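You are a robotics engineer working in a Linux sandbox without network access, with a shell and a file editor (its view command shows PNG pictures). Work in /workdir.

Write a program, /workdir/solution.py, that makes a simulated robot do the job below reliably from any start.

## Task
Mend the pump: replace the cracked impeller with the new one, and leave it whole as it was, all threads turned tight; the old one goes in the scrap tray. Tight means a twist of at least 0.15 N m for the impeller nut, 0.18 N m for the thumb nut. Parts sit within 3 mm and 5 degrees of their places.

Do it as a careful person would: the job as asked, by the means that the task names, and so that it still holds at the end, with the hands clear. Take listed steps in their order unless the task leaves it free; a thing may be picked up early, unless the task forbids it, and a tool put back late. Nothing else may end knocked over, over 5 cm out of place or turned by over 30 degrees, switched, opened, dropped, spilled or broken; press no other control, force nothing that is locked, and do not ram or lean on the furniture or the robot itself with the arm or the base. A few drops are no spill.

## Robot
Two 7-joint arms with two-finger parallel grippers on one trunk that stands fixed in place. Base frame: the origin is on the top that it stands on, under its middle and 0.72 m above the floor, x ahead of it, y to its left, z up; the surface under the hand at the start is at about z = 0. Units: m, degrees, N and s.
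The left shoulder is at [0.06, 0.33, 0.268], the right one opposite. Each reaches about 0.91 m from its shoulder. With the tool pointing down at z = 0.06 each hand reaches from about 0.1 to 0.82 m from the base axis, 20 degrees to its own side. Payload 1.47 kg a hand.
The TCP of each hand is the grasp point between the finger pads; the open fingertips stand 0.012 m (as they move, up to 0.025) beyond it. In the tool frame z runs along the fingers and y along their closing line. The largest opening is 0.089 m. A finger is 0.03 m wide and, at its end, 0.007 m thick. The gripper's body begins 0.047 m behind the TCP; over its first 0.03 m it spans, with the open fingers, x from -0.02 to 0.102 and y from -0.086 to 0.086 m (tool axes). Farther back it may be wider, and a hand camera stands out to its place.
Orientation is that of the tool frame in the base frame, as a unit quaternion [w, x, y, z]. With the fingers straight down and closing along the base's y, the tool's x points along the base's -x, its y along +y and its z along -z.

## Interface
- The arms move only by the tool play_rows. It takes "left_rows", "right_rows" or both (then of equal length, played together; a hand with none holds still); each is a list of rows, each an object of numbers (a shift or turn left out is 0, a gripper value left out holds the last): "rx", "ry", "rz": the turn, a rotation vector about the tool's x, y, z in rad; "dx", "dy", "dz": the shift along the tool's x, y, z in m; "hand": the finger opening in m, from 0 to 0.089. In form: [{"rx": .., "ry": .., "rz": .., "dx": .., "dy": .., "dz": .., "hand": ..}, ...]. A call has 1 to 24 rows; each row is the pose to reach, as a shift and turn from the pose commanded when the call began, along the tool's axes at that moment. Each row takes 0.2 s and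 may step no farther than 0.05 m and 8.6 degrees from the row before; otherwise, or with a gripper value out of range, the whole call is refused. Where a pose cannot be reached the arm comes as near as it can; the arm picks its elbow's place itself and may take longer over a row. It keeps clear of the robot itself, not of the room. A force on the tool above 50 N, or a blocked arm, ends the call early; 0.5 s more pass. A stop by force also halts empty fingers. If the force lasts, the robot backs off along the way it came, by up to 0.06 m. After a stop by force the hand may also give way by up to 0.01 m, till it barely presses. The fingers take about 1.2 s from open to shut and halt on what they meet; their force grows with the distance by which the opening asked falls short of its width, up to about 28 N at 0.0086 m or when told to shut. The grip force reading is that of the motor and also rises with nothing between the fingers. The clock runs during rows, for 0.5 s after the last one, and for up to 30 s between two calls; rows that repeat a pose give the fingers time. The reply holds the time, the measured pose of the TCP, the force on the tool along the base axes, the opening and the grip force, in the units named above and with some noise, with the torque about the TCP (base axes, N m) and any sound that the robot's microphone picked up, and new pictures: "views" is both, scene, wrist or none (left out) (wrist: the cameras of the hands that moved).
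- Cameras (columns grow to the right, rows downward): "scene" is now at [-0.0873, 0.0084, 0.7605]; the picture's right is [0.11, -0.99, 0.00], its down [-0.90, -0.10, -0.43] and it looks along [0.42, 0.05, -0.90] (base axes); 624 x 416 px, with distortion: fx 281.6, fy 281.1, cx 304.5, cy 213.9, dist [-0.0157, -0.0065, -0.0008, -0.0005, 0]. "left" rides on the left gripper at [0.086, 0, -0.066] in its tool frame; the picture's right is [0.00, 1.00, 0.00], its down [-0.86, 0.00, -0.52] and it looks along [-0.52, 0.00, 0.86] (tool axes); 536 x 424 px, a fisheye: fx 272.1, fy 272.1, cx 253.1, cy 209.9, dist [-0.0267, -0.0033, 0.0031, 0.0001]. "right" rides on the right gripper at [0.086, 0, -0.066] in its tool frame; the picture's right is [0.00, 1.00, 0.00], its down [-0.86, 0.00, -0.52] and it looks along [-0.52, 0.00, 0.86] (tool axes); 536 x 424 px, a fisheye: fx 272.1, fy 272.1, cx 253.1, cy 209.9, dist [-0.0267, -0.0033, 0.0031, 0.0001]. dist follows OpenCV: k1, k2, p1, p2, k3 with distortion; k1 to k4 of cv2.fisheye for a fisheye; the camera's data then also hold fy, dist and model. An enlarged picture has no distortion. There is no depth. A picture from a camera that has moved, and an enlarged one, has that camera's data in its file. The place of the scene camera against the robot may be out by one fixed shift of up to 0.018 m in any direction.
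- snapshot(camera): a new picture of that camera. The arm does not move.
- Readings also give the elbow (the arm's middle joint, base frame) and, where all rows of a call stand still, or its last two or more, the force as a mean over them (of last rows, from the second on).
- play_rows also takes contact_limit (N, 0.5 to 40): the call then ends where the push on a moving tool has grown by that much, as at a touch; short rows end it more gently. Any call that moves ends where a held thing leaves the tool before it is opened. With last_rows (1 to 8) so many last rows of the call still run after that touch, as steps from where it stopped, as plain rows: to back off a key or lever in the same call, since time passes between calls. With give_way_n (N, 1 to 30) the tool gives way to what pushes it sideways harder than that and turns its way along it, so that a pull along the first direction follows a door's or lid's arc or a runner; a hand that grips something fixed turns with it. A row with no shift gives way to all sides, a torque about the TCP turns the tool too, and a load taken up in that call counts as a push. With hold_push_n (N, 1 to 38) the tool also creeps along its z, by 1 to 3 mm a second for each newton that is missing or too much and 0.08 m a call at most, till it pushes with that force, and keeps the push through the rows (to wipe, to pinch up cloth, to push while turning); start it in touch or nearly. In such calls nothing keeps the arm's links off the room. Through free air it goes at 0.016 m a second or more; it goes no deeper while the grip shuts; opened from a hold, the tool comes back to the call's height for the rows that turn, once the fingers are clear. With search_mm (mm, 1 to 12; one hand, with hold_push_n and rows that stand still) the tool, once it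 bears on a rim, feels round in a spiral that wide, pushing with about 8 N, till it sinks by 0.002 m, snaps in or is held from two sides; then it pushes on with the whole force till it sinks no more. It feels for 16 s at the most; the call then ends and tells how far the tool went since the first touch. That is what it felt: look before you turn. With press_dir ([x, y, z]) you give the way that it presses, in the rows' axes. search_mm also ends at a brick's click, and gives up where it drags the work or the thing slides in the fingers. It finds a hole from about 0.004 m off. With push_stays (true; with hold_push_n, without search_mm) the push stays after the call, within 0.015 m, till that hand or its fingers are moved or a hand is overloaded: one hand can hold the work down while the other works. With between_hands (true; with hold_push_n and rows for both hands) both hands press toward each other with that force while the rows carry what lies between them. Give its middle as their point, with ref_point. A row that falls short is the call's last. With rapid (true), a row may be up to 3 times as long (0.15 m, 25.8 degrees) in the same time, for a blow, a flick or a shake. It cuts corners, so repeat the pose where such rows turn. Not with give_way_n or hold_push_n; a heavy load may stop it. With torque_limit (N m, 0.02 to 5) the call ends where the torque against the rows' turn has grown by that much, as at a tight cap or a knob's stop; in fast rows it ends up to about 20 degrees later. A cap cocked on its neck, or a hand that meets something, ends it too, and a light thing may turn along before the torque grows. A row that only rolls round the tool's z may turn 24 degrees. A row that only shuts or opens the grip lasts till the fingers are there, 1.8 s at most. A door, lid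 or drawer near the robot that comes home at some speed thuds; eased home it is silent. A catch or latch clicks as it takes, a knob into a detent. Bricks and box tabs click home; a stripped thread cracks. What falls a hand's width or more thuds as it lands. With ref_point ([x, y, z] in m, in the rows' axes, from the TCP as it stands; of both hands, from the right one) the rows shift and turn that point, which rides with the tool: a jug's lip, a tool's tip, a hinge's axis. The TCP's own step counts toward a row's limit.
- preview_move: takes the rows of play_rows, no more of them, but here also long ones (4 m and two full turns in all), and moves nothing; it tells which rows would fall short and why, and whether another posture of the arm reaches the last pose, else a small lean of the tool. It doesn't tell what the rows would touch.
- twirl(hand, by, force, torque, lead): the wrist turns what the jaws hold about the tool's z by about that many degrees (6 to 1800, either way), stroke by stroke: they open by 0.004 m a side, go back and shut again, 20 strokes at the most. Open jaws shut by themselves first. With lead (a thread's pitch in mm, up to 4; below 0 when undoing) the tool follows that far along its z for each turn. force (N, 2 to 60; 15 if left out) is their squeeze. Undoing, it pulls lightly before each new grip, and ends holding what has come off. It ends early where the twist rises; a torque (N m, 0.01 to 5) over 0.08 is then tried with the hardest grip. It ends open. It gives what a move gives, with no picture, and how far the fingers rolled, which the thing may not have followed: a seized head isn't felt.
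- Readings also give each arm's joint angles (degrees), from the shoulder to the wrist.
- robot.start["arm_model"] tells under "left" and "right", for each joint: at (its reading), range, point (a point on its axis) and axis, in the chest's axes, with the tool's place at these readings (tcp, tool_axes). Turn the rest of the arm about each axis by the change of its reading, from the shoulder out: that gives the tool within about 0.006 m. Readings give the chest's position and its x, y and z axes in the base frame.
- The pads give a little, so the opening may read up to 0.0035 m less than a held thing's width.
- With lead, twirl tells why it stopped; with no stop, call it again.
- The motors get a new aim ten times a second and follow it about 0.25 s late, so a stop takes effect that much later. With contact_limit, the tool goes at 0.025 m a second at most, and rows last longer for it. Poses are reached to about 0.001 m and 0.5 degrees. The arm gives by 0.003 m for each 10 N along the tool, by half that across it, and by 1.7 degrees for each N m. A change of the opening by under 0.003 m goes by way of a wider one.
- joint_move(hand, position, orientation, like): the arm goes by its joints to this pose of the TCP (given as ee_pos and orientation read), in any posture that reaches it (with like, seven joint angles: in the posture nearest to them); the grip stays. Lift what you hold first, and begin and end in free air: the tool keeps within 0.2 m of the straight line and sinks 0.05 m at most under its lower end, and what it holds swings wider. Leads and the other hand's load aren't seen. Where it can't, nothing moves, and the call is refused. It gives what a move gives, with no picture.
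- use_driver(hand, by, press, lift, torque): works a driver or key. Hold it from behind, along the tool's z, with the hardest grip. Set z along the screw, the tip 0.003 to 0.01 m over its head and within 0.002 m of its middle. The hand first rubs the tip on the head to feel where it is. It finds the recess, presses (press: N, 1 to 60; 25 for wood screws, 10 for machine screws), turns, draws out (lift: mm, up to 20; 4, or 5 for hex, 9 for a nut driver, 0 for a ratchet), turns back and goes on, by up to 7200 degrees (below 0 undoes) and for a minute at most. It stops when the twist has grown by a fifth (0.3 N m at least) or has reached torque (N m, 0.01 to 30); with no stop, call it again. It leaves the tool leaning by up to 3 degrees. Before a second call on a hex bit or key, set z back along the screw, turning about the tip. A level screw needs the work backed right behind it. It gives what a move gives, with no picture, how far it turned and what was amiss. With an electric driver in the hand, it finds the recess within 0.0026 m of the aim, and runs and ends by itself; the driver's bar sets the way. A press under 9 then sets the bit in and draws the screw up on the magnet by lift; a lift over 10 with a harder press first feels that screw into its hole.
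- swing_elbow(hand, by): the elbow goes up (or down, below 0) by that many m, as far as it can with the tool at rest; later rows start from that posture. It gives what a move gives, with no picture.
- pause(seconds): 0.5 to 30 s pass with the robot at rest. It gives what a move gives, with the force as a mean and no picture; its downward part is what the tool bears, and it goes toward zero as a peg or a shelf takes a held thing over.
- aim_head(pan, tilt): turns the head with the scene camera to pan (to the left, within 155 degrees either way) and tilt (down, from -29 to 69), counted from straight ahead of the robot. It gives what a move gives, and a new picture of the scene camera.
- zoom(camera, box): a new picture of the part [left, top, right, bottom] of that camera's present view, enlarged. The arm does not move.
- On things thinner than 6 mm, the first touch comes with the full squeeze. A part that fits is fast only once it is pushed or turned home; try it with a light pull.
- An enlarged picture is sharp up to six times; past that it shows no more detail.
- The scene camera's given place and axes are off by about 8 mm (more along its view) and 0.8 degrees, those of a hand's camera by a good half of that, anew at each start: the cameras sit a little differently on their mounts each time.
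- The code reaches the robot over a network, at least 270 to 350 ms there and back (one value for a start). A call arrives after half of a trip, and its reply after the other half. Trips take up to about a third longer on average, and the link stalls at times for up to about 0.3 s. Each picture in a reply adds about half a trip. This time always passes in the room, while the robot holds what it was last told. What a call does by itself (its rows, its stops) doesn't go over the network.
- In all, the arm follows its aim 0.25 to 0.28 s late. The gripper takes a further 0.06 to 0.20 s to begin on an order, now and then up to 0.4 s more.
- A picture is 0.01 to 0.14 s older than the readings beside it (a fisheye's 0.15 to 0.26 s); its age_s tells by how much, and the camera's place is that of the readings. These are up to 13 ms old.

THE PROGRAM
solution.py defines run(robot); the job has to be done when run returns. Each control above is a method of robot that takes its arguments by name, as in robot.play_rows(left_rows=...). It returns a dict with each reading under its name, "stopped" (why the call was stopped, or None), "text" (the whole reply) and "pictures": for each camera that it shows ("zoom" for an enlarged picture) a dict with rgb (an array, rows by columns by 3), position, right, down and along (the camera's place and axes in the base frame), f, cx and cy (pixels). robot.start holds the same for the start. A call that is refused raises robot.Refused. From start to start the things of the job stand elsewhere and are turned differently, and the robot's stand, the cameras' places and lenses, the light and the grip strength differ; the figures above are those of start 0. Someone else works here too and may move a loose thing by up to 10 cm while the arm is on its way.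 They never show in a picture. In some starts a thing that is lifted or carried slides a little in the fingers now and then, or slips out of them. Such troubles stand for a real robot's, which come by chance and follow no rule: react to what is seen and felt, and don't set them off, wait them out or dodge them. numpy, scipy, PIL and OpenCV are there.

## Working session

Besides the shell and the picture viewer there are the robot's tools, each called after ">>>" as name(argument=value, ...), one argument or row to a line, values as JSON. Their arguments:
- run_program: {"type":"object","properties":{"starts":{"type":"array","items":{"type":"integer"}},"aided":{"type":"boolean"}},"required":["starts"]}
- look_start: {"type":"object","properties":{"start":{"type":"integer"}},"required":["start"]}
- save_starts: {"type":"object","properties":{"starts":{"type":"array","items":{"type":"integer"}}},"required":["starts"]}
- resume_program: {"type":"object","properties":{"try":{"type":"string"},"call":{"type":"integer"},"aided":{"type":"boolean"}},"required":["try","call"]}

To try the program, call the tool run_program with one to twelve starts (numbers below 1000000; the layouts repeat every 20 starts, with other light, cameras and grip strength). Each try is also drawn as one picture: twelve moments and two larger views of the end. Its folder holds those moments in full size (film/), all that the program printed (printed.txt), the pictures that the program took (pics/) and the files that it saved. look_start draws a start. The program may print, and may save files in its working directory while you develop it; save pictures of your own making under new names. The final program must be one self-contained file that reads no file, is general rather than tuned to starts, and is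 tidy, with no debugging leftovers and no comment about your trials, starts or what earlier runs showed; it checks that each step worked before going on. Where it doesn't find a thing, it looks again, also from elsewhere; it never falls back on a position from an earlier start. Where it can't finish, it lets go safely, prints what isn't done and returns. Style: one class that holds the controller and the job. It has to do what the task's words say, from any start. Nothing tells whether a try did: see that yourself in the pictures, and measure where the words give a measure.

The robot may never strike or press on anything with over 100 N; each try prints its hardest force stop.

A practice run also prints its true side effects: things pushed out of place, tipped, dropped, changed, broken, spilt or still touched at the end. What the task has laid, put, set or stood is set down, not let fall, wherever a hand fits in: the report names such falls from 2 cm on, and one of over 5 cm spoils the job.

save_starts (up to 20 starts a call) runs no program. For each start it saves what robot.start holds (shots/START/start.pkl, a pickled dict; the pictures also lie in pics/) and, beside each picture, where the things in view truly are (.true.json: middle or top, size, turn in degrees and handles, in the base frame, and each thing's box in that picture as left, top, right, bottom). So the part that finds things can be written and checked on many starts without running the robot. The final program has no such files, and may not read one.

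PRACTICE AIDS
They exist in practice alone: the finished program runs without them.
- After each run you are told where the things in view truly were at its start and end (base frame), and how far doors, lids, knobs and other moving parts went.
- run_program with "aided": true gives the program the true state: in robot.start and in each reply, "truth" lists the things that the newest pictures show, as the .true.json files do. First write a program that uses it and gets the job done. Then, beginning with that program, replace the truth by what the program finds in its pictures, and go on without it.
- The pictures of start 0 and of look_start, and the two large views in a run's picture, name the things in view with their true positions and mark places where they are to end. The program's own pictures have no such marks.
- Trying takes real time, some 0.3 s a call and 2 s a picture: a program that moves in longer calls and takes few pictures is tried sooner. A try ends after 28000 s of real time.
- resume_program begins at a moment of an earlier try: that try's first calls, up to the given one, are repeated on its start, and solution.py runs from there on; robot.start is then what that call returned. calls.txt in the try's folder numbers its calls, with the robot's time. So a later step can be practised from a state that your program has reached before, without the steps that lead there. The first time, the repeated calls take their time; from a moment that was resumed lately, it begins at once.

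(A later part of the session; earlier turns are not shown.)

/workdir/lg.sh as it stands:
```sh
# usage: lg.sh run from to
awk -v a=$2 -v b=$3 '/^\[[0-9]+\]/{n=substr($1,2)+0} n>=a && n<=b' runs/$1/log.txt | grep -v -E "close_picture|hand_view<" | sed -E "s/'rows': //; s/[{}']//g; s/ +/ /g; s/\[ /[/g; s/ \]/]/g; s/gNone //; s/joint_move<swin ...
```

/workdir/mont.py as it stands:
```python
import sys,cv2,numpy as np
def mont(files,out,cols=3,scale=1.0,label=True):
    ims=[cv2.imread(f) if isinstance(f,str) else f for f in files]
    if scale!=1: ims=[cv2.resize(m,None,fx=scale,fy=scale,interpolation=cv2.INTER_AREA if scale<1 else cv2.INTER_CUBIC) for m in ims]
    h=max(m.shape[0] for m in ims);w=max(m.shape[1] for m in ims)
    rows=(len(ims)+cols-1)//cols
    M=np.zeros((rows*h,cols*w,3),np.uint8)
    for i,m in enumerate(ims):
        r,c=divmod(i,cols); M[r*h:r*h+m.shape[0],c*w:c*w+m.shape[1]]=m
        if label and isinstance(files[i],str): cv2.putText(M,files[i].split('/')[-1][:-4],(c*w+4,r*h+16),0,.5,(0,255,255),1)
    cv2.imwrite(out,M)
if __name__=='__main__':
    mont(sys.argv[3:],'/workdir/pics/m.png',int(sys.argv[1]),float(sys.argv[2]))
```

View /workdir/runs/015_start0/film.png

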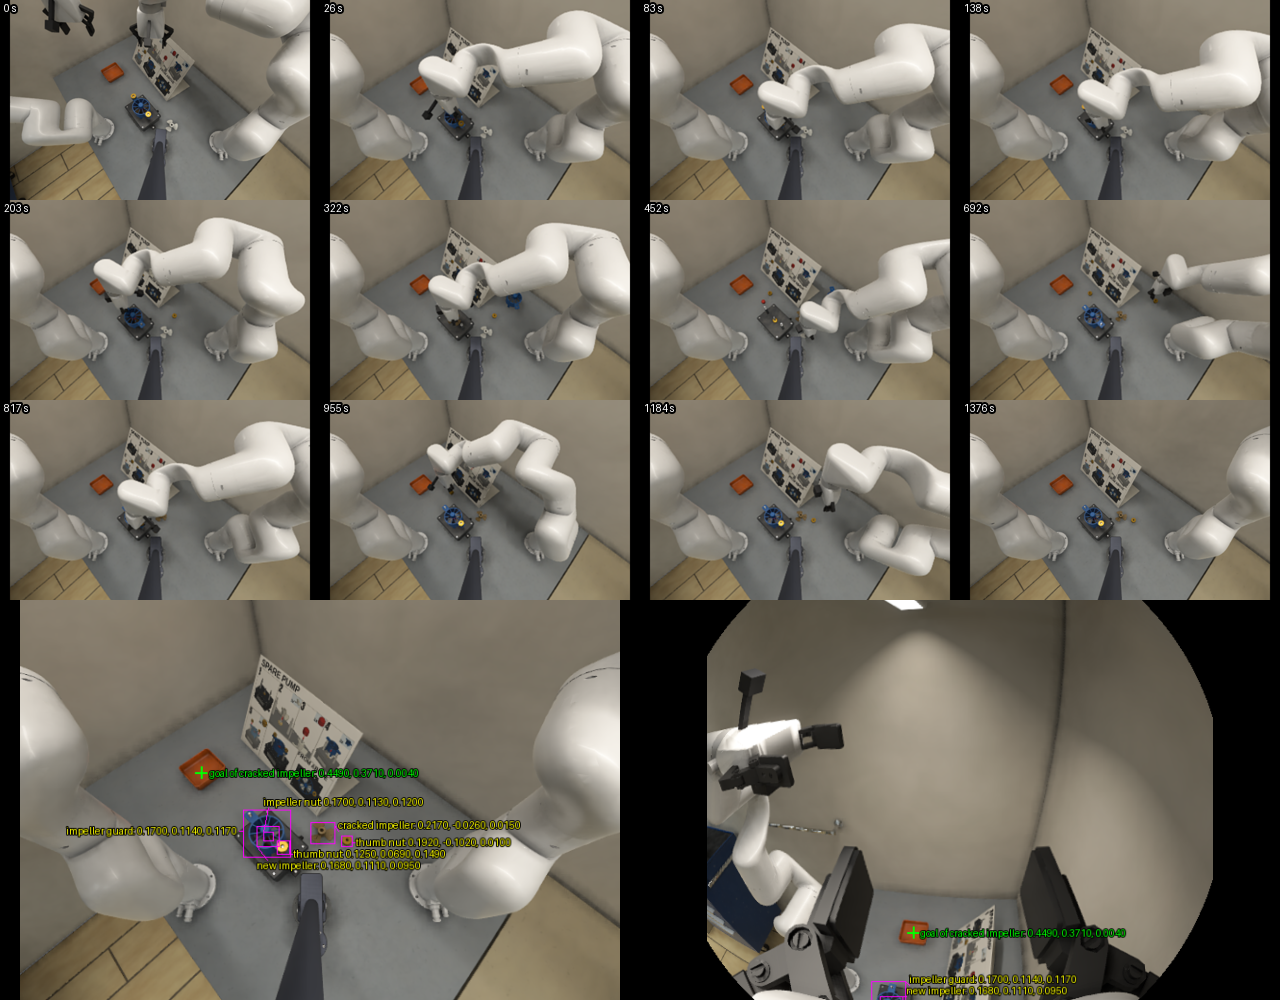

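```bash
cd /workdir && f(){ bash lg.sh $1 $2 $3 260 | sed -E 's/: the force on the tool.*//; s/stopped in row/stop/; s/ Tz [-0-9.]+//' | cut -c1-${4:-140}; echo; }; f 015_start4 176 196 150 | grep -v "JM<travel"; f 015_start15 105 205 | grep -v -E "JM<travel|hands_for"
```

```text
[176] 413 grasp<take_off 1 g0.038 [0. 0. 0. -0.] r [240. 183.2 220.3] yaw 45 F [-0.2,-0.6,-0.4] gap 37.7 
[177] 418 lift<lower CL: 5,20 [0. 0. 96. -0.] r [239.5 183.3 124.6] yaw 45 F [-0.8,0.8,-0.3] gap 37.7 
[178] 420 grasp<take_off 1 g0 [0. 0. 0. -0.] r [239.5 183.3 124.5] yaw 45 F [-0.2,-0.2,-0.8] gap 21.9 
[179] 422 lift<draw_out CL: 14,6 [0. 0. -30. -0.] r [239.5 182.7 154.9] yaw 45 F [-1.1,-0.2,-0.4] gap 0.0 stop 6 (right hand): the held thing left the
[180] 423 feel<draw_out<take_off r [239.5 182.6 154.8] yaw 45 F [0.2,0.2,-0.4] gap 0.0 
[181] 424 give_way<draw_out 1 [0. -0. 0. -0.] r [239.6 182.6 154.8] yaw 45 F [-0.2,-0.3,-0.3] gap 0.0 
[182] 425 lift<draw_out CL: 14,1 [0. 0. 0.9 -0.] r [239.4 182.7 153.4] yaw 45 F [0.6,0.2,0.8] gap 0.0 
[183] 427 lift<back_off 5 [0. 0. -70. -0.] r [240. 183.3 224.8] yaw 45 F [0.6,-0.2,-1.0] gap 0.0 
Trouble in take off the cracked impeller: the cracked impeller is no longer between the fingers
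[184] 429 lift<back_off 1 g0.045 [0. 0. 0. -0.] r [239.7 183.1 224.7] yaw 45 F [-0.5,-0.7,0.3] gap 44.7 
[186] 431 hands_for<inspect 1 g0.07 [0. 0. 0. -0.] r [239.7 183.1 224.7] yaw 45 F [-0.1,0.0,0.3] gap 70.3 
 LIE 0 impeller 4 foot [239.9 183.4 98.3] lean 180 head 62 q 0.89 [([0.19,-0.071,0.015],0),([0.239,0.182,0.095],0)]
Trouble in take off the cracked impeller: the cracked impeller lies where no hand fits in
[195] 448 lift<back_off 1 [0. 0. -10. -0.] r [216.9 172.8 205.3] yaw -154 F [-0.4,-0.5,-0.2] gap 70.3 

[105] 248 lift<on_thread 1 [0. 0. -3. -0.] l [264.2 -250.2 176.7] yaw 79 F [0.6,0.0,-1.9] gap 27.6 
[106] 249 lift<on_thread 1 [0. 0. -2. -0.] l [264. -249.9 179.3] yaw 79 F [-0.4,-1.0,-0.6] gap 27.6 
[107] 250 lift<on_thread 1 [0. 0. -2. -0.] l [262.7 -249.9 182.1] yaw 79 F [0.7,-0.6,-1.0] gap 27.6 
[108] 251 lift<back_off 2 [0. 0. -25. -0.] l [263.6 -249.5 207.2] yaw 79 F [-0.3,-0.6,-1.5] gap 27.6 
[111] 256 lift<lower CL: 4,13 [0. 0. 62. -0.] l [379.8 -170.1 74.8] yaw 33 F [0.7,1.4,-0.6] gap 0.0 stop 2 (left hand): the held thing left 
[112] 257 feel<check_hold<move l [379.9 -170.4 75.3] yaw 33 F [0.0,-0.4,0.5] gap 0.0 
Trouble in take off the far thumb nut: the far thumb nut is no longer between the fingers
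[113] 259 lift<back_off 1 g0.045 [0. 0. 0. -0.] l [379.9 -170.4 75.2] yaw 33 F [1.0,0.2,-0.2] gap 44.7 
 LIE 0 thumb nut 3 foot [450.2 -133.1 16.5] lean 136 head 95 q 0.90 [([0.219,-0.205,0.12],0),([0.45,-0.124,0.01],180),([0.261,-0.048,0.01],0
[129] 287 grasp<rescue 1 g0.047 [0. 0. 0. -0.] l [449.1 -125.6 76.2] yaw 95 F [0.4,-0.1,-0.5] gap 46.9 
[130] 290 lift<lower CL: 5,10 [0. 0. 48. -0.] l [450. -125.6 28.] yaw 95 F [-0.1,0.0,-0.3] gap 46.9 
[131] 291 grasp<rescue 1 g0 [0. 0. 0. -0.] l [450. -125.6 28.4] yaw 95 F [0.6,-0.1,-0.2] gap 27.0 
[132] 293 lift<draw_out CL: 14,6 [0. 0. -30. -0.] l [449.7 -125.8 58.5] yaw 95 F [-0.1,-0.1,-0.3] gap 27.3 
[133] 295 lift<back_off 2 [0. 0. -20. -0.] l [449.6 -125.8 58.3] yaw 95 F [0.9,-0.2,0.5] gap 0.0 stop 2 (left hand): the held thing left the
[134] 296 feel<check_hold<move l [449.6 -125.7 58.3] yaw 95 F [0.6,-0.2,-0.3] gap 0.0 
Trouble in take off the far thumb nut: the far thumb nut is no longer between the fingers
[135] 298 lift<back_off 1 g0.045 [0. 0. 0. -0.] l [449.6 -125.8 58.3] yaw 95 F [-0.3,-0.2,0.3] gap 45.3 
 LIE 1 thumb nut 4 foot [458.3 -123.7 16.6] lean 136 head -9 q 0.90 [([0.219,-0.205,0.12],0),([0.466,-0.124,0.01],180),([0.261,-0.048,0.01],
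[153] 331 grasp<rescue 1 g0.047 [0. 0. 0. -0.] l [465.6 -125. 76.4] yaw -9 F [-0.6,-1.0,0.8] gap 47.0 
[154] 334 lift<lower CL: 5,10 [0. 0. 48. -0.] l [466.5 -125.9 28.] yaw -9 F [-0.4,-0.2,0.2] gap 47.0 
[155] 335 centre<grasp 1 [-0.5 -0.5 0. -0.] l [465.3 -124.8 28.2] yaw -9 F [-0.2,0.6,0.3] gap 47.0 
[156] 337 grasp<rescue 1 g0 [0. 0. 0. -0.] l [465.7 -125.1 28.] yaw -9 F [-0.6,0.7,0.2] gap 28.1 
[157] 339 lift<draw_out CL: 14,6 [0. 0. -30. -0.] l [465. -123.6 57.9] yaw -9 F [-0.5,-0.8,-1.2] gap 28.1 
[158] 340 lift<back_off 2 [0. 0. -20. -0.] l [466. -124. 77.5] yaw -9 F [0.0,0.2,-0.3] gap 28.1 
[160] 346 feel<check_hold<swing_to l [148.2 99.1 105.9] yaw 147 F [0.2,0.0,-0.5] gap 0.0 
Trouble in take off the far thumb nut: the far thumb nut is no longer between the fingers
[161] 348 lift<back_off 1 g0.045 [0. 0. 0. -0.] l [148.2 99.1 105.9] yaw 147 F [-0.8,-0.5,0.1] gap 45.4 
 LIE 2 thumb nut 4 foot [212.6 29.3 12.5] lean 93 head 117 q 0.89 [([0.219,-0.205,0.12],0),([0.207,0.04,0.01],0),([0.261,-0.048,0.01],0)]
[173] 367 grasp<rescue 1 g0.047 [0. 0. 0. -0.] l [207.9 39. 76.1] yaw 102 F [1.6,0.2,-0.2] gap 47.1 
[174] 370 lift<lower CL: 5,10 [0. 0. 48. -0.] l [207. 39.2 27.6] yaw 102 F [0.0,-0.8,0.3] gap 47.1 
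[175] 371 grasp<rescue 1 g0 [0. 0. 0. -0.] l [207. 39.1 27.7] yaw 102 F [0.6,-0.2,-0.6] gap 27.6 
[176] 373 lift<draw_out CL: 14,6 [0. 0. -30. -0.] l [207.5 40. 58.5] yaw 102 F [0.4,-0.3,0.1] gap 27.6 
[177] 375 lift<back_off 2 [0. 0. -20. -0.] l [207. 39.8 78.9] yaw 102 F [-0.3,0.8,-1.7] gap 27.6 
[179] 386 lay_down<rescue 12 [0. 0. 0. -0. 70.] l [140.1 109.9 97.9] yaw 140 F [0.2,0.4,-0.8] gap 27.6 
[180] 390 lift<lower CL: 4,17 [-78. 0. 28.4 -0.] l [140.4 110.4 23.4] yaw 141 F [-0.4,-0.2,0.8] gap 27.6 stop 17 (left hand)
[181] 392 lift<set_down 4 g0.0456 [56.4 0. -20.5 -0.] l [139.1 111.4 83.9] yaw 140 F [-0.2,-0.2,0.5] gap 45.5 
[182] 394 lift<back_off 4 [72. 0. -26.2 -0.] l [139. 111.4 160.8] yaw 140 F [-0.2,-0.8,-0.3] gap 45.5 
[183] 397 back_off<set_down 12 [0. 0. 0. -0. -70.] l [140.6 110.1 160.1] yaw 140 F [-0.2,-0.6,-0.1] gap 45.5 
 LIE 3 thumb nut 4 foot [122.8 122.5 14.2] lean 90 head -34 q 0.83 [([0.219,-0.205,0.12],0),([0.13,0.118,0.014],90),([0.261,-0.048,0.01],0)]
[195] 418 grasp<rescue 1 g0.047 [0. 0. 0. -0.] l [131.9 116.9 78.3] yaw -33 F [0.4,0.0,0.2] gap 47.1 
[196] 420 lift<lower CL: 5,10 [0. 0. 48. -0.] l [132.5 116. 30.] yaw -33 F [0.6,-0.8,0.5] gap 47.1 
[197] 422 grasp<rescue 1 g0 [0. 0. 0. -0.] l [132.1 115.7 30.4] yaw -33 F [-0.3,0.6,0.5] gap 27.3 
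[198] 424 lift<draw_out CL: 14,6 [0. 0. -30. -0.] l [131.9 116.6 60.3] yaw -33 F [-0.4,0.2,-0.7] gap 27.3 
[199] 426 lift<back_off 2 [0. 0. -20. -0.] l [132. 117. 80.5] yaw -33 F [-1.5,-1.1,-0.8] gap 27.3 
[201] 431 feel<check_hold<swing_to l [138.9 111.1 95.3] yaw 173 F [0.2,-0.4,0.2] gap 0.0 
Trouble in take off the far thumb nut: the far thumb nut is no longer between the fingers
[202] 433 lift<back_off 1 g0.045 [0. 0. 0. -0.] l [138.8 111.1 95.2] yaw 173 F [0.2,0.6,0.1] gap 44.4 
```

```bash
cd /workdir && cat > lf.sh <<'E'
# usage: lf.sh run from to [width] : compact log
bash lg.sh $1 $2 $3 400 | sed -E 's/\((left|right) hand\): the force on the tool changed.*//; s/stopped in row/stop/; s/ Tz [-0-9.]+//; s/\[hardest press.*//; s/\((left|right) hand\)//' | grep -v hands_for | cut -c1-${4:-140}; echo
E
bash lf.sh 015_start6 330 500 170| grep -E "LIE|Trouble|g0 |lay_down|lower CL: 4|feel"; bash lf.sh 015_start15 202 250 170| grep -E "LIE|Trouble|g0 |lay_down|lower CL: 4|feel|FIT|STEP";  bash lf.sh 015_start15 409 418; bash lf.sh 015_start10 116 124;  bash lf.sh 015_start10 370 378; bash lf.sh 015_start9 346 354
```

```text
[330] 766 grasp<pick_up 1 g0 [0. 0. 0. -0.] r [178.7 -70. 27.3] yaw 16 F [0.2,-1.1,-1.1] gap 27.4 
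[334] 775 feel<check_hold<swing_to r [193.8 44. 201.5] yaw -176 F [0.6,0.1,0.4] gap 0.0 
Trouble in fit the near thumb nut: the near thumb nut is no longer between the fingers
 LIE 0 thumb nut 4 foot [146.4 -9.2 17.5] lean 150 head -61 q 0.91 [([0.24,0.113,0.12],0),([0.401,0.011,0.01],0),([0.15,-0.014,0.01],180)]
[357] 819 grasp<rescue 1 g0 [0. 0. 0. -0.] r [148.8 -14.1 28.3] yaw -73 F [-0.3,-0.2,-0.5] gap 27.5 
[363] 835 lay_down<rescue 12 [0. 0. 0. -0. 70.] r [140.4 -90. 99.] yaw 177 F [0.0,-1.0,-1.0] gap 27.5 
[364] 839 lift<lower CL: 4,17 [-78. 0. 28.4 -0.] r [139.7 -89.4 23.7] yaw 177 F [0.0,0.3,-0.7] gap 27.5 stop 17 
 LIE 1 thumb nut 4 foot [135.6 -87.2 14.7] lean 95 head -171 q 0.85 [([0.24,0.113,0.12],0),([0.401,0.011,0.01],0),([0.127,-0.089,0.014],90)]
[384] 877 grasp<rescue 1 g0 [0. 0. 0. -0.] r [125.1 -88.3 29.7] yaw -171 F [-0.5,-0.7,-1.2] gap 29.3 
[388] 886 lay_down<rescue 12 [0. 0. 0. -0. 70.] r [140.3 -89.6 98.3] yaw 177 F [-0.4,0.1,-0.2] gap 28.9 
[389] 890 lift<lower CL: 4,17 [-78. 0. 28.4 -0.] r [139.5 -90.2 24.1] yaw 177 F [0.0,0.5,-0.3] gap 28.9 stop 17 
 LIE 2 thumb nut 4 foot [123.6 -84.5 22.3] lean 151 head -56 q 0.91 [([0.24,0.113,0.12],0),([0.401,0.011,0.01],0),([0.128,-0.089,0.01],0)]
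[408] 931 grasp<rescue 1 g0 [0. 0. 0. -0.] r [126.8 -88.7 29.4] yaw -54 F [-0.3,0.2,0.4] gap 27.9 
[412] 944 lay_down<rescue 12 [0. 0. 0. -0. 70.] r [140.2 -89.6 98.5] yaw 176 F [0.9,0.4,-0.7] gap 27.9 
[413] 948 lift<lower CL: 4,17 [-78. 0. 28.4 -0.] r [140. -88.5 23.4] yaw 177 F [-1.6,0.8,0.6] gap 27.9 stop 17 
 LIE 3 thumb nut 4 foot [114.8 -97.1 14.3] lean 95 head 7 q 0.85 [([0.24,0.113,0.12],0),([0.401,0.011,0.01],0),([0.125,-0.096,0.014],90)]
[432] 989 grasp<rescue 1 g0 [0. 0. 0. -0.] r [126.1 -95.4 28.5] yaw 8 F [-0.2,0.0,0.5] gap 29.0 
[436] 1000 lay_down<rescue 12 [0. 0. 0. -0. 70.] r [139.5 -89.2 97.7] yaw 176 F [0.0,-0.2,0.0] gap 29.0 
[437] 1004 lift<lower CL: 4,17 [-78. 0. 28.4 -0.] r [140. -89.6 23.9] yaw 176 F [1.1,0.0,0.0] gap 29.0 stop 17 
Trouble in fit the near thumb nut: the near thumb nut does not stand where a hand can get at it
 LIE 4 thumb nut 4 foot [134.2 -94. 22.3] lean 154 head 120 q 0.91 [([0.24,0.113,0.12],0),([0.401,0.011,0.01],0),([0.132,-0.089,0.01],0)]
[456] 1043 grasp<rescue 1 g0 [0. 0. 0. -0.] r [131.1 -89.3 29.2] yaw 113 F [0.1,0.4,-0.5] gap 27.3 
[460] 1052 lay_down<rescue 12 [0. 0. 0. -0. 70.] r [140.7 -89.6 98.2] yaw 177 F [-0.2,-0.1,-1.4] gap 27.3 
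[461] 1056 lift<lower CL: 4,17 [-78. 0. 28.4 -0.] r [139.8 -89.9 23.6] yaw 177 F [-0.2,-0.2,-0.5] gap 27.3 stop 17 
 LIE 5 thumb nut 4 foot [115.9 -91.1 15.] lean 95 head 8 q 0.85 [([0.24,0.113,0.12],0),([0.401,0.011,0.01],0),([0.126,-0.089,0.014],90)]
[481] 1098 grasp<rescue 1 g0 [0. 0. 0. -0.] r [126.5 -89.3 30.4] yaw 8 F [-0.1,0.9,0.7] gap 28.8 
[485] 1110 lay_down<rescue 12 [0. 0. 0. -0. 70.] r [140.8 -89.4 98.1] yaw 177 F [-0.5,-0.6,1.2] gap 28.8 
[486] 1114 lift<lower CL: 4,17 [-78. 0. 28.4 -0.] r [140.4 -90.1 23.4] yaw 177 F [1.1,1.0,1.2] gap 28.8 stop 17 
 LIE 4 thumb nut 4 foot [114.9 104.7 6.3] lean 85 head -78 q 0.90 [([0.219,-0.205,0.12],0),([0.117,0.094,0.01],180),([0.261,-0.048,0.01],0)]
[218] 461 grasp<rescue 1 g0 [0. 0. 0. -0.] l [116.9 93.8 28.8] yaw -79 F [-0.4,1.3,-0.1] gap 27.4 
[222] 472 lay_down<rescue 12 [0. 0. 0. -0. 70.] l [139.3 110.3 98.4] yaw 139 F [-0.2,0.3,-1.2] gap 27.4 
[223] 476 lift<lower CL: 4,17 [-78. 0. 28.4 -0.] l [139.6 109.7 23.9] yaw 139 F [-0.3,0.1,-1.3] gap 27.3 stop 17 
 LIE 5 thumb nut 4 foot [135.8 110.4 13.8] lean 89 head 146 q 0.84 [([0.219,-0.205,0.12],0),([0.128,0.116,0.014],90),([0.261,-0.048,0.01],0)]
[240] 511 grasp<rescue 1 g0 [0. 0. 0. -0.] l [126.9 116.1 30.1] yaw 147 F [-0.9,0.4,-0.5] gap 27.5 
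[244] 519 lay_down<rescue 12 [0. 0. 0. -0. 70.] l [139.1 109.8 98.4] yaw 140 F [-0.1,-0.3,-1.0] gap 27.5 
[245] 523 lift<lower CL: 4,17 [-78. 0. 28.4 -0.] l [139. 110.4 23.6] yaw 140 F [-0.3,0.3,0.8] gap 27.5 stop 17 
[409] 898 lift<back_off 2 [0. 0. -20. -0.] l [381.2 -131.3 114.2] yaw -40 F [1.5,0.2,-1.6] gap 24.5 
[410] 900 JM<travel l [330.2 -169.1 263.1] yaw -42 F [-0.1,0.4,-0.5] gap 24.5 q [59 18 2 87 0 74 20] 
[411] 901 JM<travel l [281.8 -192.2 264.2] yaw -43 F [-0.1,0.1,-0.9] gap 24.5 q [62 18 4 88 -1 74 24] 
[412] 902 JM<travel l [219.9 -205.3 274.] yaw -45 F [-0.2,0.6,-0.4] gap 24.5 q [71 16 2 89 0 74 28] 
 TRUE in hand [(impeller guard,array([-1.9,0.3,-51.]),0)]
 FIT 28 guard at [217.9 -205.4 179.1] d [-2. -0.1 -0.9] [-45.2 -0.4 0.3] q 0.67
[414] 905 line_up<slide_on 4 [0.5 -1.4 66. 0.1] l [221. -204.7 208.9] yaw -45 F [0.6,0.1,-1.3] gap 24.5 
[415] 908 lift<lower CL: 8,12 [0. 0. 46. -0.] l [221.5 -205.9 167.4] yaw -45 F [-1.0,-0.2,0.3] gap 24.5 stop 12 
[416] 910 lift<back_off 4 g0.045 [0. 0. -40. -0.] l [220.8 -204.7 206.9] yaw -45 F [-0.4,-0.6,0.4] gap 44.5 
 FIT 29 guard at [221. -204.4 73.2] d [1.6 1.3 0.2] [-45.2 0.6 -1.1] q 0.60
Trouble in fit the guard: the guard does not sit in its place
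[418] 912 JM<travel l [219.4 -205.7 220.6] yaw -45 F [0.9,0.5,0.3] gap 44.5 q [69 17 4 96 -1 66 29] 

[116] 269 grasp<take_off 2 g0.04 [0. -0. 0. -0.] r [240. 199.5 219.5] yaw 90 F [-0.2,-0.5,-0.3] gap 40.1 
[117] 272 lift<lower CL: 5,11 [0. 0. 53. -0.] r [240. 199.9 166.8] yaw 90 F [-0.1,0.2,-0.9] gap 40.1 
[118] 274 grasp<take_off 1 g0 [0. 0. 0. -0.] r [240. 199.8 166.7] yaw 90 F [-0.4,-0.1,0.3] gap 24.0 
[119] 276 lift<draw_out CL: 14,6 [0. 0. -30. -0.] r [240. 199.5 197.2] yaw 90 F [-0.4,-0.1,0.3] gap 10.9 
[120] 277 lift<back_off 6 [0. 0. -80. -0.] r [240. 199.5 197.1] yaw 90 F [-0.3,0.3,1.5] gap 0.1 stop 1 : the held thing left the tool; the c
[121] 278 feel<check_hold<move r [239.9 199.3 196.8] yaw 90 F [0.3,0.4,-0.1] gap 0.1 
Trouble in take off the guard: the guard is no longer between the fingers
[122] 280 lift<back_off 2 g0.045 [0. 0. -10. -0.] r [240.4 199.4 206.3] yaw 90 F [1.0,0.5,0.6] gap 45.2 

[370] 890 lift<lower CL: 5,12 [0. 0. 60. -0.] l [326.1 -211.9 43.8] yaw -64 F [1.0,-0.5,-0.1] gap 48.4 
[371] 892 grasp<pick_up 1 g0 [0. 0. 0. -0.] l [326.3 -212.2 44.2] yaw -64 F [-0.8,0.1,-0.6] gap 25.8 
[372] 894 lift<back_off 2 [0. 0. -20. -0.] l [326.9 -211.6 64.] yaw -64 F [-0.2,-0.5,-0.8] gap 25.8 
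[373] 896 JM<travel l [325.7 -212.3 314.3] yaw -64 F [-0.3,-0.8,0.5] gap 25.8 q [63 27 0 66 0 86 0] 
[374] 899 JM<travel l [415.9 431.1 323.3] yaw 24 F [-0.2,0.6,-0.1] gap 0.0 q [-15 -21 0 122 0 78 8] stopped : the held thing left the tool; 
[375] 900 feel<check_hold<swing_to l [419.1 425.6 322.8] yaw 23 F [-0.5,-0.6,0.3] gap 0.0 
Trouble in put the cracked impeller in the scrap tray: the cracked impeller is no longer between the fingers
[376] 902 lift<back_off 1 g0.045 [0. 0. 0. -0.] l [419.1 425.7 322.7] yaw 23 F [-0.7,-0.6,0.6] gap 44.7 
[378] 906 JM<travel l [255.5 585.2 224.3] yaw 53 F [-0.2,0.4,-0.8] gap 69.5 q [-52 -29 0 144 0 64 0] 

[346] 865 grasp<pick_up 2 g0.048 [-1.6 0.6 0. -0.] l [401.3 147.8 103.8] yaw 112 F [-0.2,-0.1,0.2] gap 47.8 
[347] 868 lift<lower CL: 5,12 [0. 0. 60. -0.] l [401.6 148. 43.6] yaw 112 F [-1.0,0.1,0.1] gap 47.8 
[348] 870 grasp<pick_up 1 g0 [0. 0. 0. -0.] l [401.7 148. 43.8] yaw 112 F [0.3,0.1,0.9] gap 22.5 
[349] 872 lift<back_off 2 [0. 0. -20. -0.] l [401. 148.2 63.8] yaw 112 F [-0.5,0.2,0.4] gap 22.5 
[350] 875 JM<travel l [493.3 284.9 108.7] yaw 61 F [1.0,0.8,0.4] gap 0.3 q [8 3 -2 134 0 42 66] stopped : the held thing left the tool; the 
[351] 876 feel<check_hold<swing_to l [492.4 282.2 108.] yaw 61 F [0.3,-0.9,-0.2] gap 0.3 
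Trouble in put the cracked impeller in the scrap tray: the cracked impeller is no longer between the fingers
[352] 878 lift<back_off 1 g0.045 [0. 0. 0. -0.] l [492.4 282.2 108.] yaw 61 F [0.9,-0.9,0.0] gap 45.6 
[354] 882 JM<travel l [518.4 441.7 153.7] yaw 14 F [0.5,-0.1,0.3] gap 70.3 q [-12 5 -1 123 0 51 0] 
```

```bash
cd /workdir && bash lf.sh 015_start13 405 422 130; bash lf.sh 015_start17 27 33; bash lf.sh 015_start18 27 32; bash lf.sh 015_start18 186 249 150 | grep -v -E "REFUSED|refused" | cut -c1-150 | head -50; grep -m1 REFUSED runs/015_start18/log.txt | cut -c1-420; python3 mont.py 4 1 runs/015_start13/map_4*.png runs/015_start17/map_031.png runs/015_start18/map_2*.png runs/015_start0/map_630.png
```

```text
[405] 951 tighten<screw_on TL: 0.4,21 g0 [0. 0. 0. -60.] r [189.6 212.7 167.1] yaw 26 F [-0.1,0.2,-0.2] gap 26.9 stop 9 : the torq
[406] 952 tighten<screw_on 1 g0.039 [0. 0. 0. -0.] r [189.6 212.7 167.] yaw 27 F [-0.5,-0.1,-0.5] gap 39.0 
[407] 954 JM<tighten r [189.3 212.8 167.] yaw 39 F [0.2,-0.2,0.4] gap 39.0 q [74 20 2 101 0 58 38] 
[408] 957 tighten<screw_on TL: 0.26,16 g0 [0. 0. 0. -45.] r [190.3 213.2 167.] yaw 29 F [-0.5,-0.5,0.9] gap 26.5 stop 6 : the torq
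[409] 959 lift<back_off 4 g0.045 [0. 0. -40. -0.] r [190.8 212.7 207.] yaw 29 F [0.8,0.5,-0.2] gap 45.2 
 FIT 41 thumb nut at [190.4 213.2 141.] d [0.6 0.4 1.] [90.4 0.7 -0.2] q 0.91
Done: fit the far thumb nut
STEP put the cracked impeller in the scrap tray call 410
[411] 962 JM<travel r [304.6 -39.2 419.6] yaw 50 F [0.7,0.1,0.0] gap 45.2 q [51 -16 -1 102 0 94 0] 
[412] 965 joint_raise_arms<use r [240.1 -115.7 985.1] yaw 7 F [-0.1,-1.1,0.0] gap 45.2 q [46 1 3 7 0 81 0] 
[413] 968 JM<use l [303.9 38.9 419.6] yaw -50 F [1.2,-0.8,0.0] gap 88.9 q [50 -16 0 102 0 94 0] 
Trouble in put the cracked impeller in the scrap tray: the scrap tray does not stand where a hand can get at it
Trouble in put the cracked impeller in the scrap tray: the scrap tray does not stand where a hand can get at it

[27] 53 JM<travel l [304.5 39. 419.8] yaw -50 F [-0.2,0.3,0.1] gap 88.8 q [51 -16 -1 102 0 94 0] 
[28] 56 joint_raise_arms<use l [239.9 115.6 985.2] yaw -115 F [0.4,0.3,0.9] gap 88.8 q [47 1 3 6 -1 81 0] 
[29] 59 JM<use r [303.5 -39. 419.4] yaw 50 F [0.0,-0.3,-0.6] gap 88.6 q [49 -16 0 102 0 94 0] 
[30] 62 JM<travel r [107.8 -114.9 103.6] yaw 67 F [-0.3,-0.4,0.7] gap 88.6 q [77 -44 0 174 0 49 10] 
 FIT 11 impeller at [107.8 -113.2 -0.5] d [-0.4 1.2 -0.5] [57.2 -0.7 0.6] q 0.92
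Done: find the new impeller
STEP take off the near thumb nut call 31
Trouble in take off the near thumb nut: no clear way there is known
Trouble in take off the near thumb nut: no clear way there is known
Trouble in take off the near thumb nut: no clear way there is known
Trouble in take off the near thumb nut: no clear way there is known
Trouble in take off the near thumb nut: no clear way there is known
Trouble in take off the near thumb nut: no clear way there is known
Trouble in take off the near thumb nut: no clear way there is known
Trouble in take off the near thumb nut: no clear way there is known
Trouble in take off the near thumb nut: no clear way there is known
Trouble in take off the near thumb nut: no clear way there is known
STEP bring the hands clear call 31
[32] 70 JM<travel r [305.1 -39.2 419.9] yaw 50 F [-0.2,0.0,-0.2] gap 88.6 q [51 -16 -1 101 0 94 0] 
[33] 73 joint_raise_arms<stand_clear r [239.2 -115.6 985.5] yaw 178 F [-0.1,-0.9,-0.9] gap 88.6 q [48 2 3 6 -2 82 0] 
Done: bring the hands clear
Not done: take off the near thumb nut; take off the far thumb nut; take off the guard; take off the impeller nut; take off the cracked impel

Done: measure the pump
STEP find the new impeller call 27
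[28] 54 JM<travel r [111.5 -34.4 134.3] yaw -20 F [0.7,-0.6,-0.6] gap 89.0 q [77 -26 3 158 1 47 98] 
[29] 55 JM<travel r [111.7 -34.4 104.2] yaw -20 F [0.4,-0.4,-0.2] gap 89.0 q [78 -21 1 160 0 40 99] 
 FIT 10 impeller at [107.8 -35.1 0.4] d [-3.8 -0.4 0.4] [-19.8 -0.1 0.4] q 0.90
Done: find the new impeller
STEP take off the near thumb nut call 30
[31] 58 JM<travel r [111.5 -35.4 434.] yaw -20 F [-0.2,-0.9,-0.5] gap 89.0 q [77 -30 1 110 0 99 99] 
[32] 60 JM<travel r [122.2 36.9 434.1] yaw 46 F [-1.1,0.7,0.4] gap 89.0 q [83 -17 -2 100 0 96 35] 

[187] 442 JM<travel r [233.3 48.4 174.4] yaw 102 F [0.5,1.3,0.0] gap 70.3 q [60 -6 5 133 0 52 -36] 
[188] 443 JM<travel r [107.2 -35.3 173.8] yaw 102 F [0.5,-0.6,-0.5] gap 70.3 q [79 -31 1 154 0 56 -21] 
[189] 447 JM<travel r [107.9 -35.4 104.] yaw -9 F [-0.1,0.1,0.5] gap 70.3 q [81 -21 0 160 0 41 89] 
 FIT 21 impeller at [107.7 -35.1 0.6] d [0.1 -0. 0.6] [-19.9 -0.2 0.5] q 0.90
[191] 449 grasp<pick_up 2 g0.038 [-0.2 0. 0. -0.] r [107.9 -35.3 104.1] yaw -9 F [-0.4,1.0,0.4] gap 37.8 
[192] 452 lift<lower CL: 5,12 [0. 0. 60. -0.] r [107.6 -35.2 43.6] yaw -9 F [-0.2,0.5,-0.6] gap 37.8 
[193] 454 grasp<pick_up 1 g0 [0. 0. 0. -0.] r [107.5 -35.2 43.7] yaw -9 F [0.5,0.3,-0.1] gap 0.0 
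Trouble in fit the new impeller: the fingers did not close on the new impeller
[194] 456 lift<back_off 3 g0.045 [0. 0. -30. -0.] r [107.3 -34.8 73.1] yaw -9 F [-0.4,0.3,-0.5] gap 44.7 
[196] 460 JM<travel r [107.2 -34.6 103.7] yaw -9 F [0.5,0.6,0.4] gap 69.5 q [79 -21 1 160 1 40 89] 
 FIT 22 impeller at [105.3 -55.6 5.9] d [-2. -20.6 5.9] [-75.5 -1.4 1.9] q 0.13
[199] 462 JM<travel r [107. -35.2 114.] yaw -9 F [-0.4,0.3,-0.2] gap 69.5 q [79 -23 1 160 1 43 89] 
[200] 464 JM<travel r [122.2 6.1 176.7] yaw -38 F [-0.3,0.6,-0.7] gap 69.5 q [76 -21 3 147 1 54 116] 
[201] 465 JM<travel r [129.1 21. 220.2] yaw -53 F [-0.3,0.1,0.2] gap 69.5 q [74 -21 3 139 1 62 131] 
[203] 469 JM<travel r [134.6 56.2 219.8] yaw 37 F [0.3,-0.8,0.8] gap 69.5 q [77 -14 1 133 0 60 41] 
[205] 472 JM<travel r [304.2 -39.5 419.7] yaw 50 F [-0.3,-0.5,0.2] gap 69.5 q [51 -16 -1 102 0 94 0] 
[206] 475 joint_raise_arms<use r [239.9 -115.8 984.9] yaw 160 F [0.1,-0.7,0.6] gap 69.5 q [49 2 3 5 -3 82 0] 
[207] 478 JM<use l [303.7 38.7 420.4] yaw -50 F [0.3,-0.6,0.5] gap 89.2 q [50 -16 0 102 0 94 0] 
[208] 482 JM<travel l [227.7 20.8 356.4] yaw 145 F [-0.2,0.8,0.8] gap 89.2 q [61 -24 0 119 0 84 -152] 
[209] 483 JM<travel l [161.7 27.1 295.4] yaw 146 F [-1.0,-0.8,0.6] gap 89.2 q [71 -31 0 134 0 76 -143] 
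[210] 484 JM<travel l [93.6 55. 219.8] yaw 146 F [-0.7,0.7,-0.2] gap 89.2 q [82 -39 0 152 0 67 -131] 
[212] 487 JM<travel l [106.5 45.2 230.2] yaw 146 F [0.1,0.9,-0.1] gap 89.2 q [80 -36 0 148 0 68 -134] 
[213] 488 JM<travel l [134.6 26.4 230.3] yaw 146 F [-0.3,-0.4,-0.7] gap 89.2 q [75 -31 0 145 0 66 -138] 
[214] 492 JM<travel l [135. 27.2 219.9] yaw -34 F [0.4,-0.8,0.4] gap 89.2 q [72 -31 2 146 1 64 40] 
[216] 496 JM<travel l [128.1 61.7 220.5] yaw 56 F [-0.4,0.4,-0.2] gap 89.2 q [72 -39 3 152 2 67 129] 
[218] 500 JM<travel l [304.1 38.7 420.3] yaw -50 F [-1.3,0.1,-0.1] gap 89.2 q [51 -16 -1 101 0 94 0] 
[219] 503 joint_raise_arms<use l [239.4 116.3 985.] yaw -142 F [-0.2,0.1,-0.3] gap 89.2 q [47 1 3 6 -1 82 0] 
[220] 506 JM<use r [303.8 -38.9 419.5] yaw 50 F [-0.4,-0.2,-0.8] gap 69.5 q [50 -16 0 102 0 94 0] 
[221] 510 joint_raise_arms<use r [239.6 -115.3 985.] yaw 70 F [0.3,0.1,0.3] gap 69.5 q [48 1 5 6 -3 81 0] 
[222] 513 JM<use l [303.6 39.2 419.6] yaw -50 F [-0.9,-0.4,-0.5] gap 89.2 q [48 -16 1 102 0 94 0] 
[223] 517 joint_raise_arms<use l [240.2 115.7 984.8] yaw -25 F [-0.3,-0.3,0.1] gap 89.2 q [46 1 7 6 -3 82 0] 
[224] 520 JM<use r [304.3 -38.8 419.9] yaw 50 F [-0.5,-0.2,0.5] gap 69.5 q [48 -16 1 102 0 94 0] 
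[225] 523 joint_raise_arms<head_views r [239.6 -115.9 985.] yaw 180 F [1.1,0.7,0.7] gap 69.5 q [46 1 6 6 -3 81 0] 
[226] 525 head_views<search_views<<genexpr> pan: -50,tilt: 62 r [239.7 -115.9 985.1] yaw 180 F [0.8,-0.7,0.4] gap 69.5 
[227] 528 head_views<search_views<<genexpr> pan: 50,tilt: 62 r [239.8 -115.9 985.] yaw 180 F [-0.1,-0.2,0.6] gap 69.5 
[228] 530 head_views<search_views<<genexpr> pan: 0,tilt: 62 r [239.7 -115.9 985.1] yaw 180 F [0.2,-0.6,2.1] gap 69.5 
[229] 533 JM<use r [304.5 -39.3 420.] yaw 50 F [0.6,0.2,-0.1] gap 69.5 q [50 -16 0 102 0 94 0] 
[230] 537 JM<travel r [98. -97.8 127.7] yaw -50 F [0.1,0.3,0.6] gap 69.5 q [77 -42 3 169 2 53 128] 
[232] 540 JM<travel r [100.9 -61.9 128.3] yaw 40 F [0.6,0.7,-0.6] gap 69.5 q [79 -32 2 163 1 48 40] 
[234] 544 JM<travel r [305.1 -39.5 419.6] yaw 50 F [0.6,-0.1,0.0] gap 69.5 q [51 -16 -1 102 0 94 0] 
[235] 547 joint_raise_arms<use r [239.8 -115.7 985.] yaw 52 F [0.4,0.8,-0.6] gap 69.5 q [47 1 4 7 -2 81 0] 
[236] 550 JM<use l [303.5 39.7 419.6] yaw -50 F [0.0,0.8,0.4] gap 89.2 q [51 -16 -1 102 0 94 0] 
[237] 553 JM<travel l [99.6 -95. 128.1] yaw -42 F [0.0,0.4,1.0] gap 89.2 q [79 0 4 134 0 45 42] 
[239] 556 JM<travel l [304.3 39.1 419.8] yaw -50 F [-0.7,-0.1,-0.1] gap 89.2 q [51 -16 0 101 0 94 0] 
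[240] 559 joint_raise_arms<use l [239.9 115.5 984.5] yaw -141 F [-0.4,0.3,-0.8] gap 89.2 q [48 2 4 5 -2 82 0] 
[241] 562 JM<use r [304.3 -39.4 420.1] yaw 50 F [0.2,0.2,-0.9] gap 69.5 q [48 -16 1 102 0 94 0] 
[242] 566 joint_raise_arms<use r [240.3 -115.3 984.5] yaw 25 F [0.0,0.4,0.7] gap 69.5 q [46 1 7 6 -3 82 0] 
[243] 569 JM<use l [304.2 38.8 420.4] yaw -50 F [-1.2,-1.0,0.3] gap 89.2 q [49 -16 0 101 0 94 0] 
[244] 573 JM<travel l [202.5 14.3 324.2] yaw 130 F [-0.1,0.6,-1.1] gap 89.2 q [66 -25 0 125 0 79 -164] 
[245] 575 JM<travel l [40.4 97.9 157.4] yaw 130 F [-1.1,0.2,0.9] gap 89.2 q [95 -47 0 166 0 60 -134] 
   REFUSED joint_move {'hand': 'left', 'position': [0.040292810004114006, 0.09745940162978176, 0.128], 'orientation': [0.0, -0.34329835879847315, 0.9392264034013711, 0.0], 'like': [94.84408835152692, -43.542118183613695, -0.0, 170.15636609089108, -0.0, 53.38575209272261, -45.0]} joint_move was refused: it found no way there; nothing moved[ WARN:0@0.016] global loadsave.cpp:275 findDecoder imread_('runs/015_start18/map_2*.png'): can't open/read file: check file path/integrity
Traceback (most recent call last):
  File "/workdir/mont.py", line 13, in <module>
    mont(sys.argv[3:],'/workdir/pics/m.png',int(sys.argv[1]),float(sys.argv[2]))
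    ~~~~^^^^^^^^^^^^^^^^^^^^^^^^^^^^^^^^^^^^^^^^^^^^^^^^^^^^^^^^^^^^^^^^^^^^^^^^
  File "/workdir/mont.py", line 5, in mont
    h=max(m.shape[0] for m in ims);w=max(m.shape[1] for m in ims)
  File "/workdir/mont.py", line 5, in <genexpr>
    h=max(m.shape[0] for m in ims);w=max(m.shape[1] for m in ims)
          ^^^^^^^
AttributeError: 'NoneType' object has no attribute 'shape'
```

View /workdir/pics/m.png

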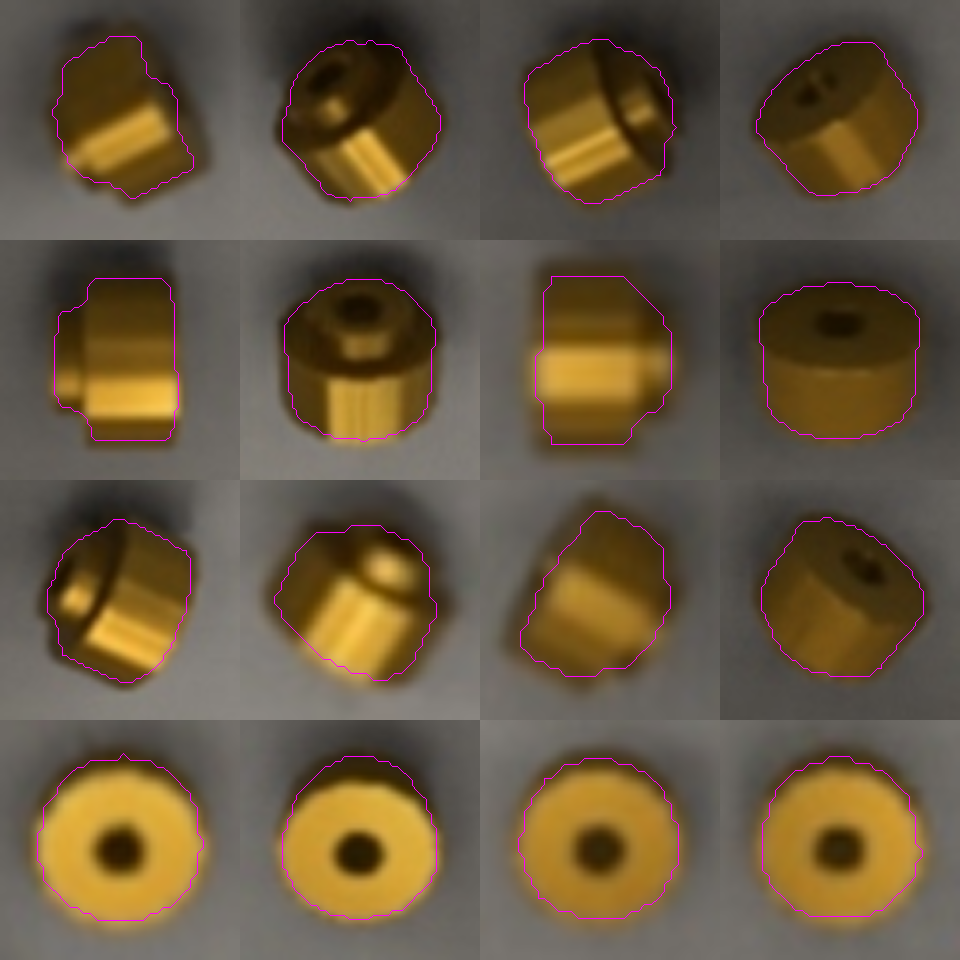

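```bash
cd /workdir && ls runs/015_start1[378]/map* | tr '\n' ' '; python3 mont.py 3 1.1 runs/015_start13/map_4*.png runs/015_start17/map_031.png runs/015_start18/map_030.png runs/015_start0/map_630.png runs/015_start4/map_2*.png runs/015_start15/map_3*.png; cp pics/m.png pics/m1.png; ls runs/015_start18/pics | grep png | sed -n 24,45p | tr '\n' ' '; cd runs/015_start18/pics; python3 /workdir/mont.py 3 0.8 198*png 202*png 204*png 228*png 231*png 233*png
```

```text
runs/015_start13/map_029.png runs/015_start13/map_188.png runs/015_start13/map_453.png runs/015_start17/map_031.png runs/015_start18/map_030.png runs/015_start18/map_185.png runs/015_start18/map_327.png 142_zoom.png 146_zoom.png 160_zoom.png 165_zoom.png 204_zoom.png 210_zoom.png 222_zoom.png 227_zoom.png 235_zoom.png 236_right.png 240_right.png 242_right.png 250_left.png 254_left.png 256_left.png 266_scene.png 267_scene.png 268_scene.png 271_right.png 273_right.png 278_left.png 288_left.png [ WARN:0@0.009] global loadsave.cpp:275 findDecoder imread_('198*png'): can't open/read file: check file path/integrity
[ WARN:0@0.009] global loadsave.cpp:275 findDecoder imread_('202*png'): can't open/read file: check file path/integrity
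[ WARN:0@0.016] global loadsave.cpp:275 findDecoder imread_('228*png'): can't open/read file: check file path/integrity
[ WARN:0@0.016] global loadsave.cpp:275 findDecoder imread_('231*png'): can't open/read file: check file path/integrity
[ WARN:0@0.016] global loadsave.cpp:275 findDecoder imread_('233*png'): can't open/read file: check file path/integrity
Traceback (most recent call last):
  File "/workdir/mont.py", line 13, in <module>
    mont(sys.argv[3:],'/workdir/pics/m.png',int(sys.argv[1]),float(sys.argv[2]))
    ~~~~^^^^^^^^^^^^^^^^^^^^^^^^^^^^^^^^^^^^^^^^^^^^^^^^^^^^^^^^^^^^^^^^^^^^^^^^
  File "/workdir/mont.py", line 4, in mont
    if scale!=1: ims=[cv2.resize(m,None,fx=scale,fy=scale,interpolation=cv2.INTER_AREA if scale<1 else cv2.INTER_CUBIC) for m in ims]
                      ~~~~~~~~~~^^^^^^^^^^^^^^^^^^^^^^^^^^^^^^^^^^^^^^^^^^^^^^^^^^^^^^^^^^^^^^^^^^^^^^^^^^^^^^^^^^^^^^^
cv2.error: OpenCV(4.12.0) /io/opencv/modules/imgproc/src/resize.cpp:4208: error: (-215:Assertion failed) !ssize.empty() in function 'resize'
```

View /workdir/pics/m1.png

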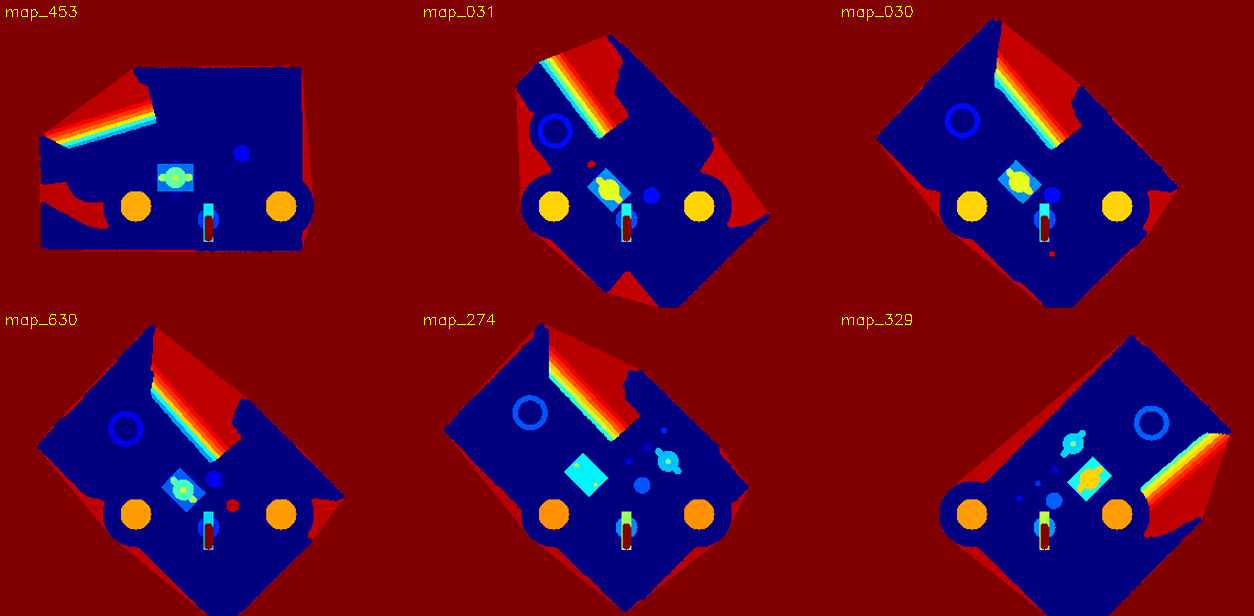

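View /workdir/pics/m.png

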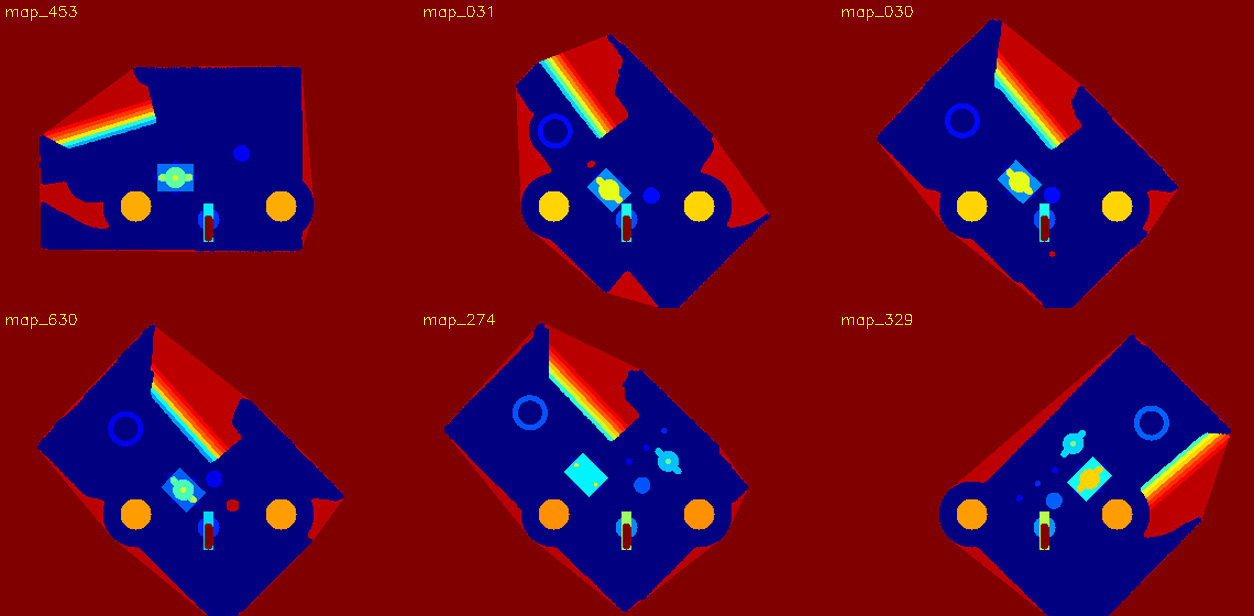

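```bash
cd /workdir/runs/015_start18/pics; python3 /workdir/mont.py 3 0.8 236_right.png 240_right.png 242_right.png 268_scene.png 271_right.png 273_right.png
```

```text
(no output)
```

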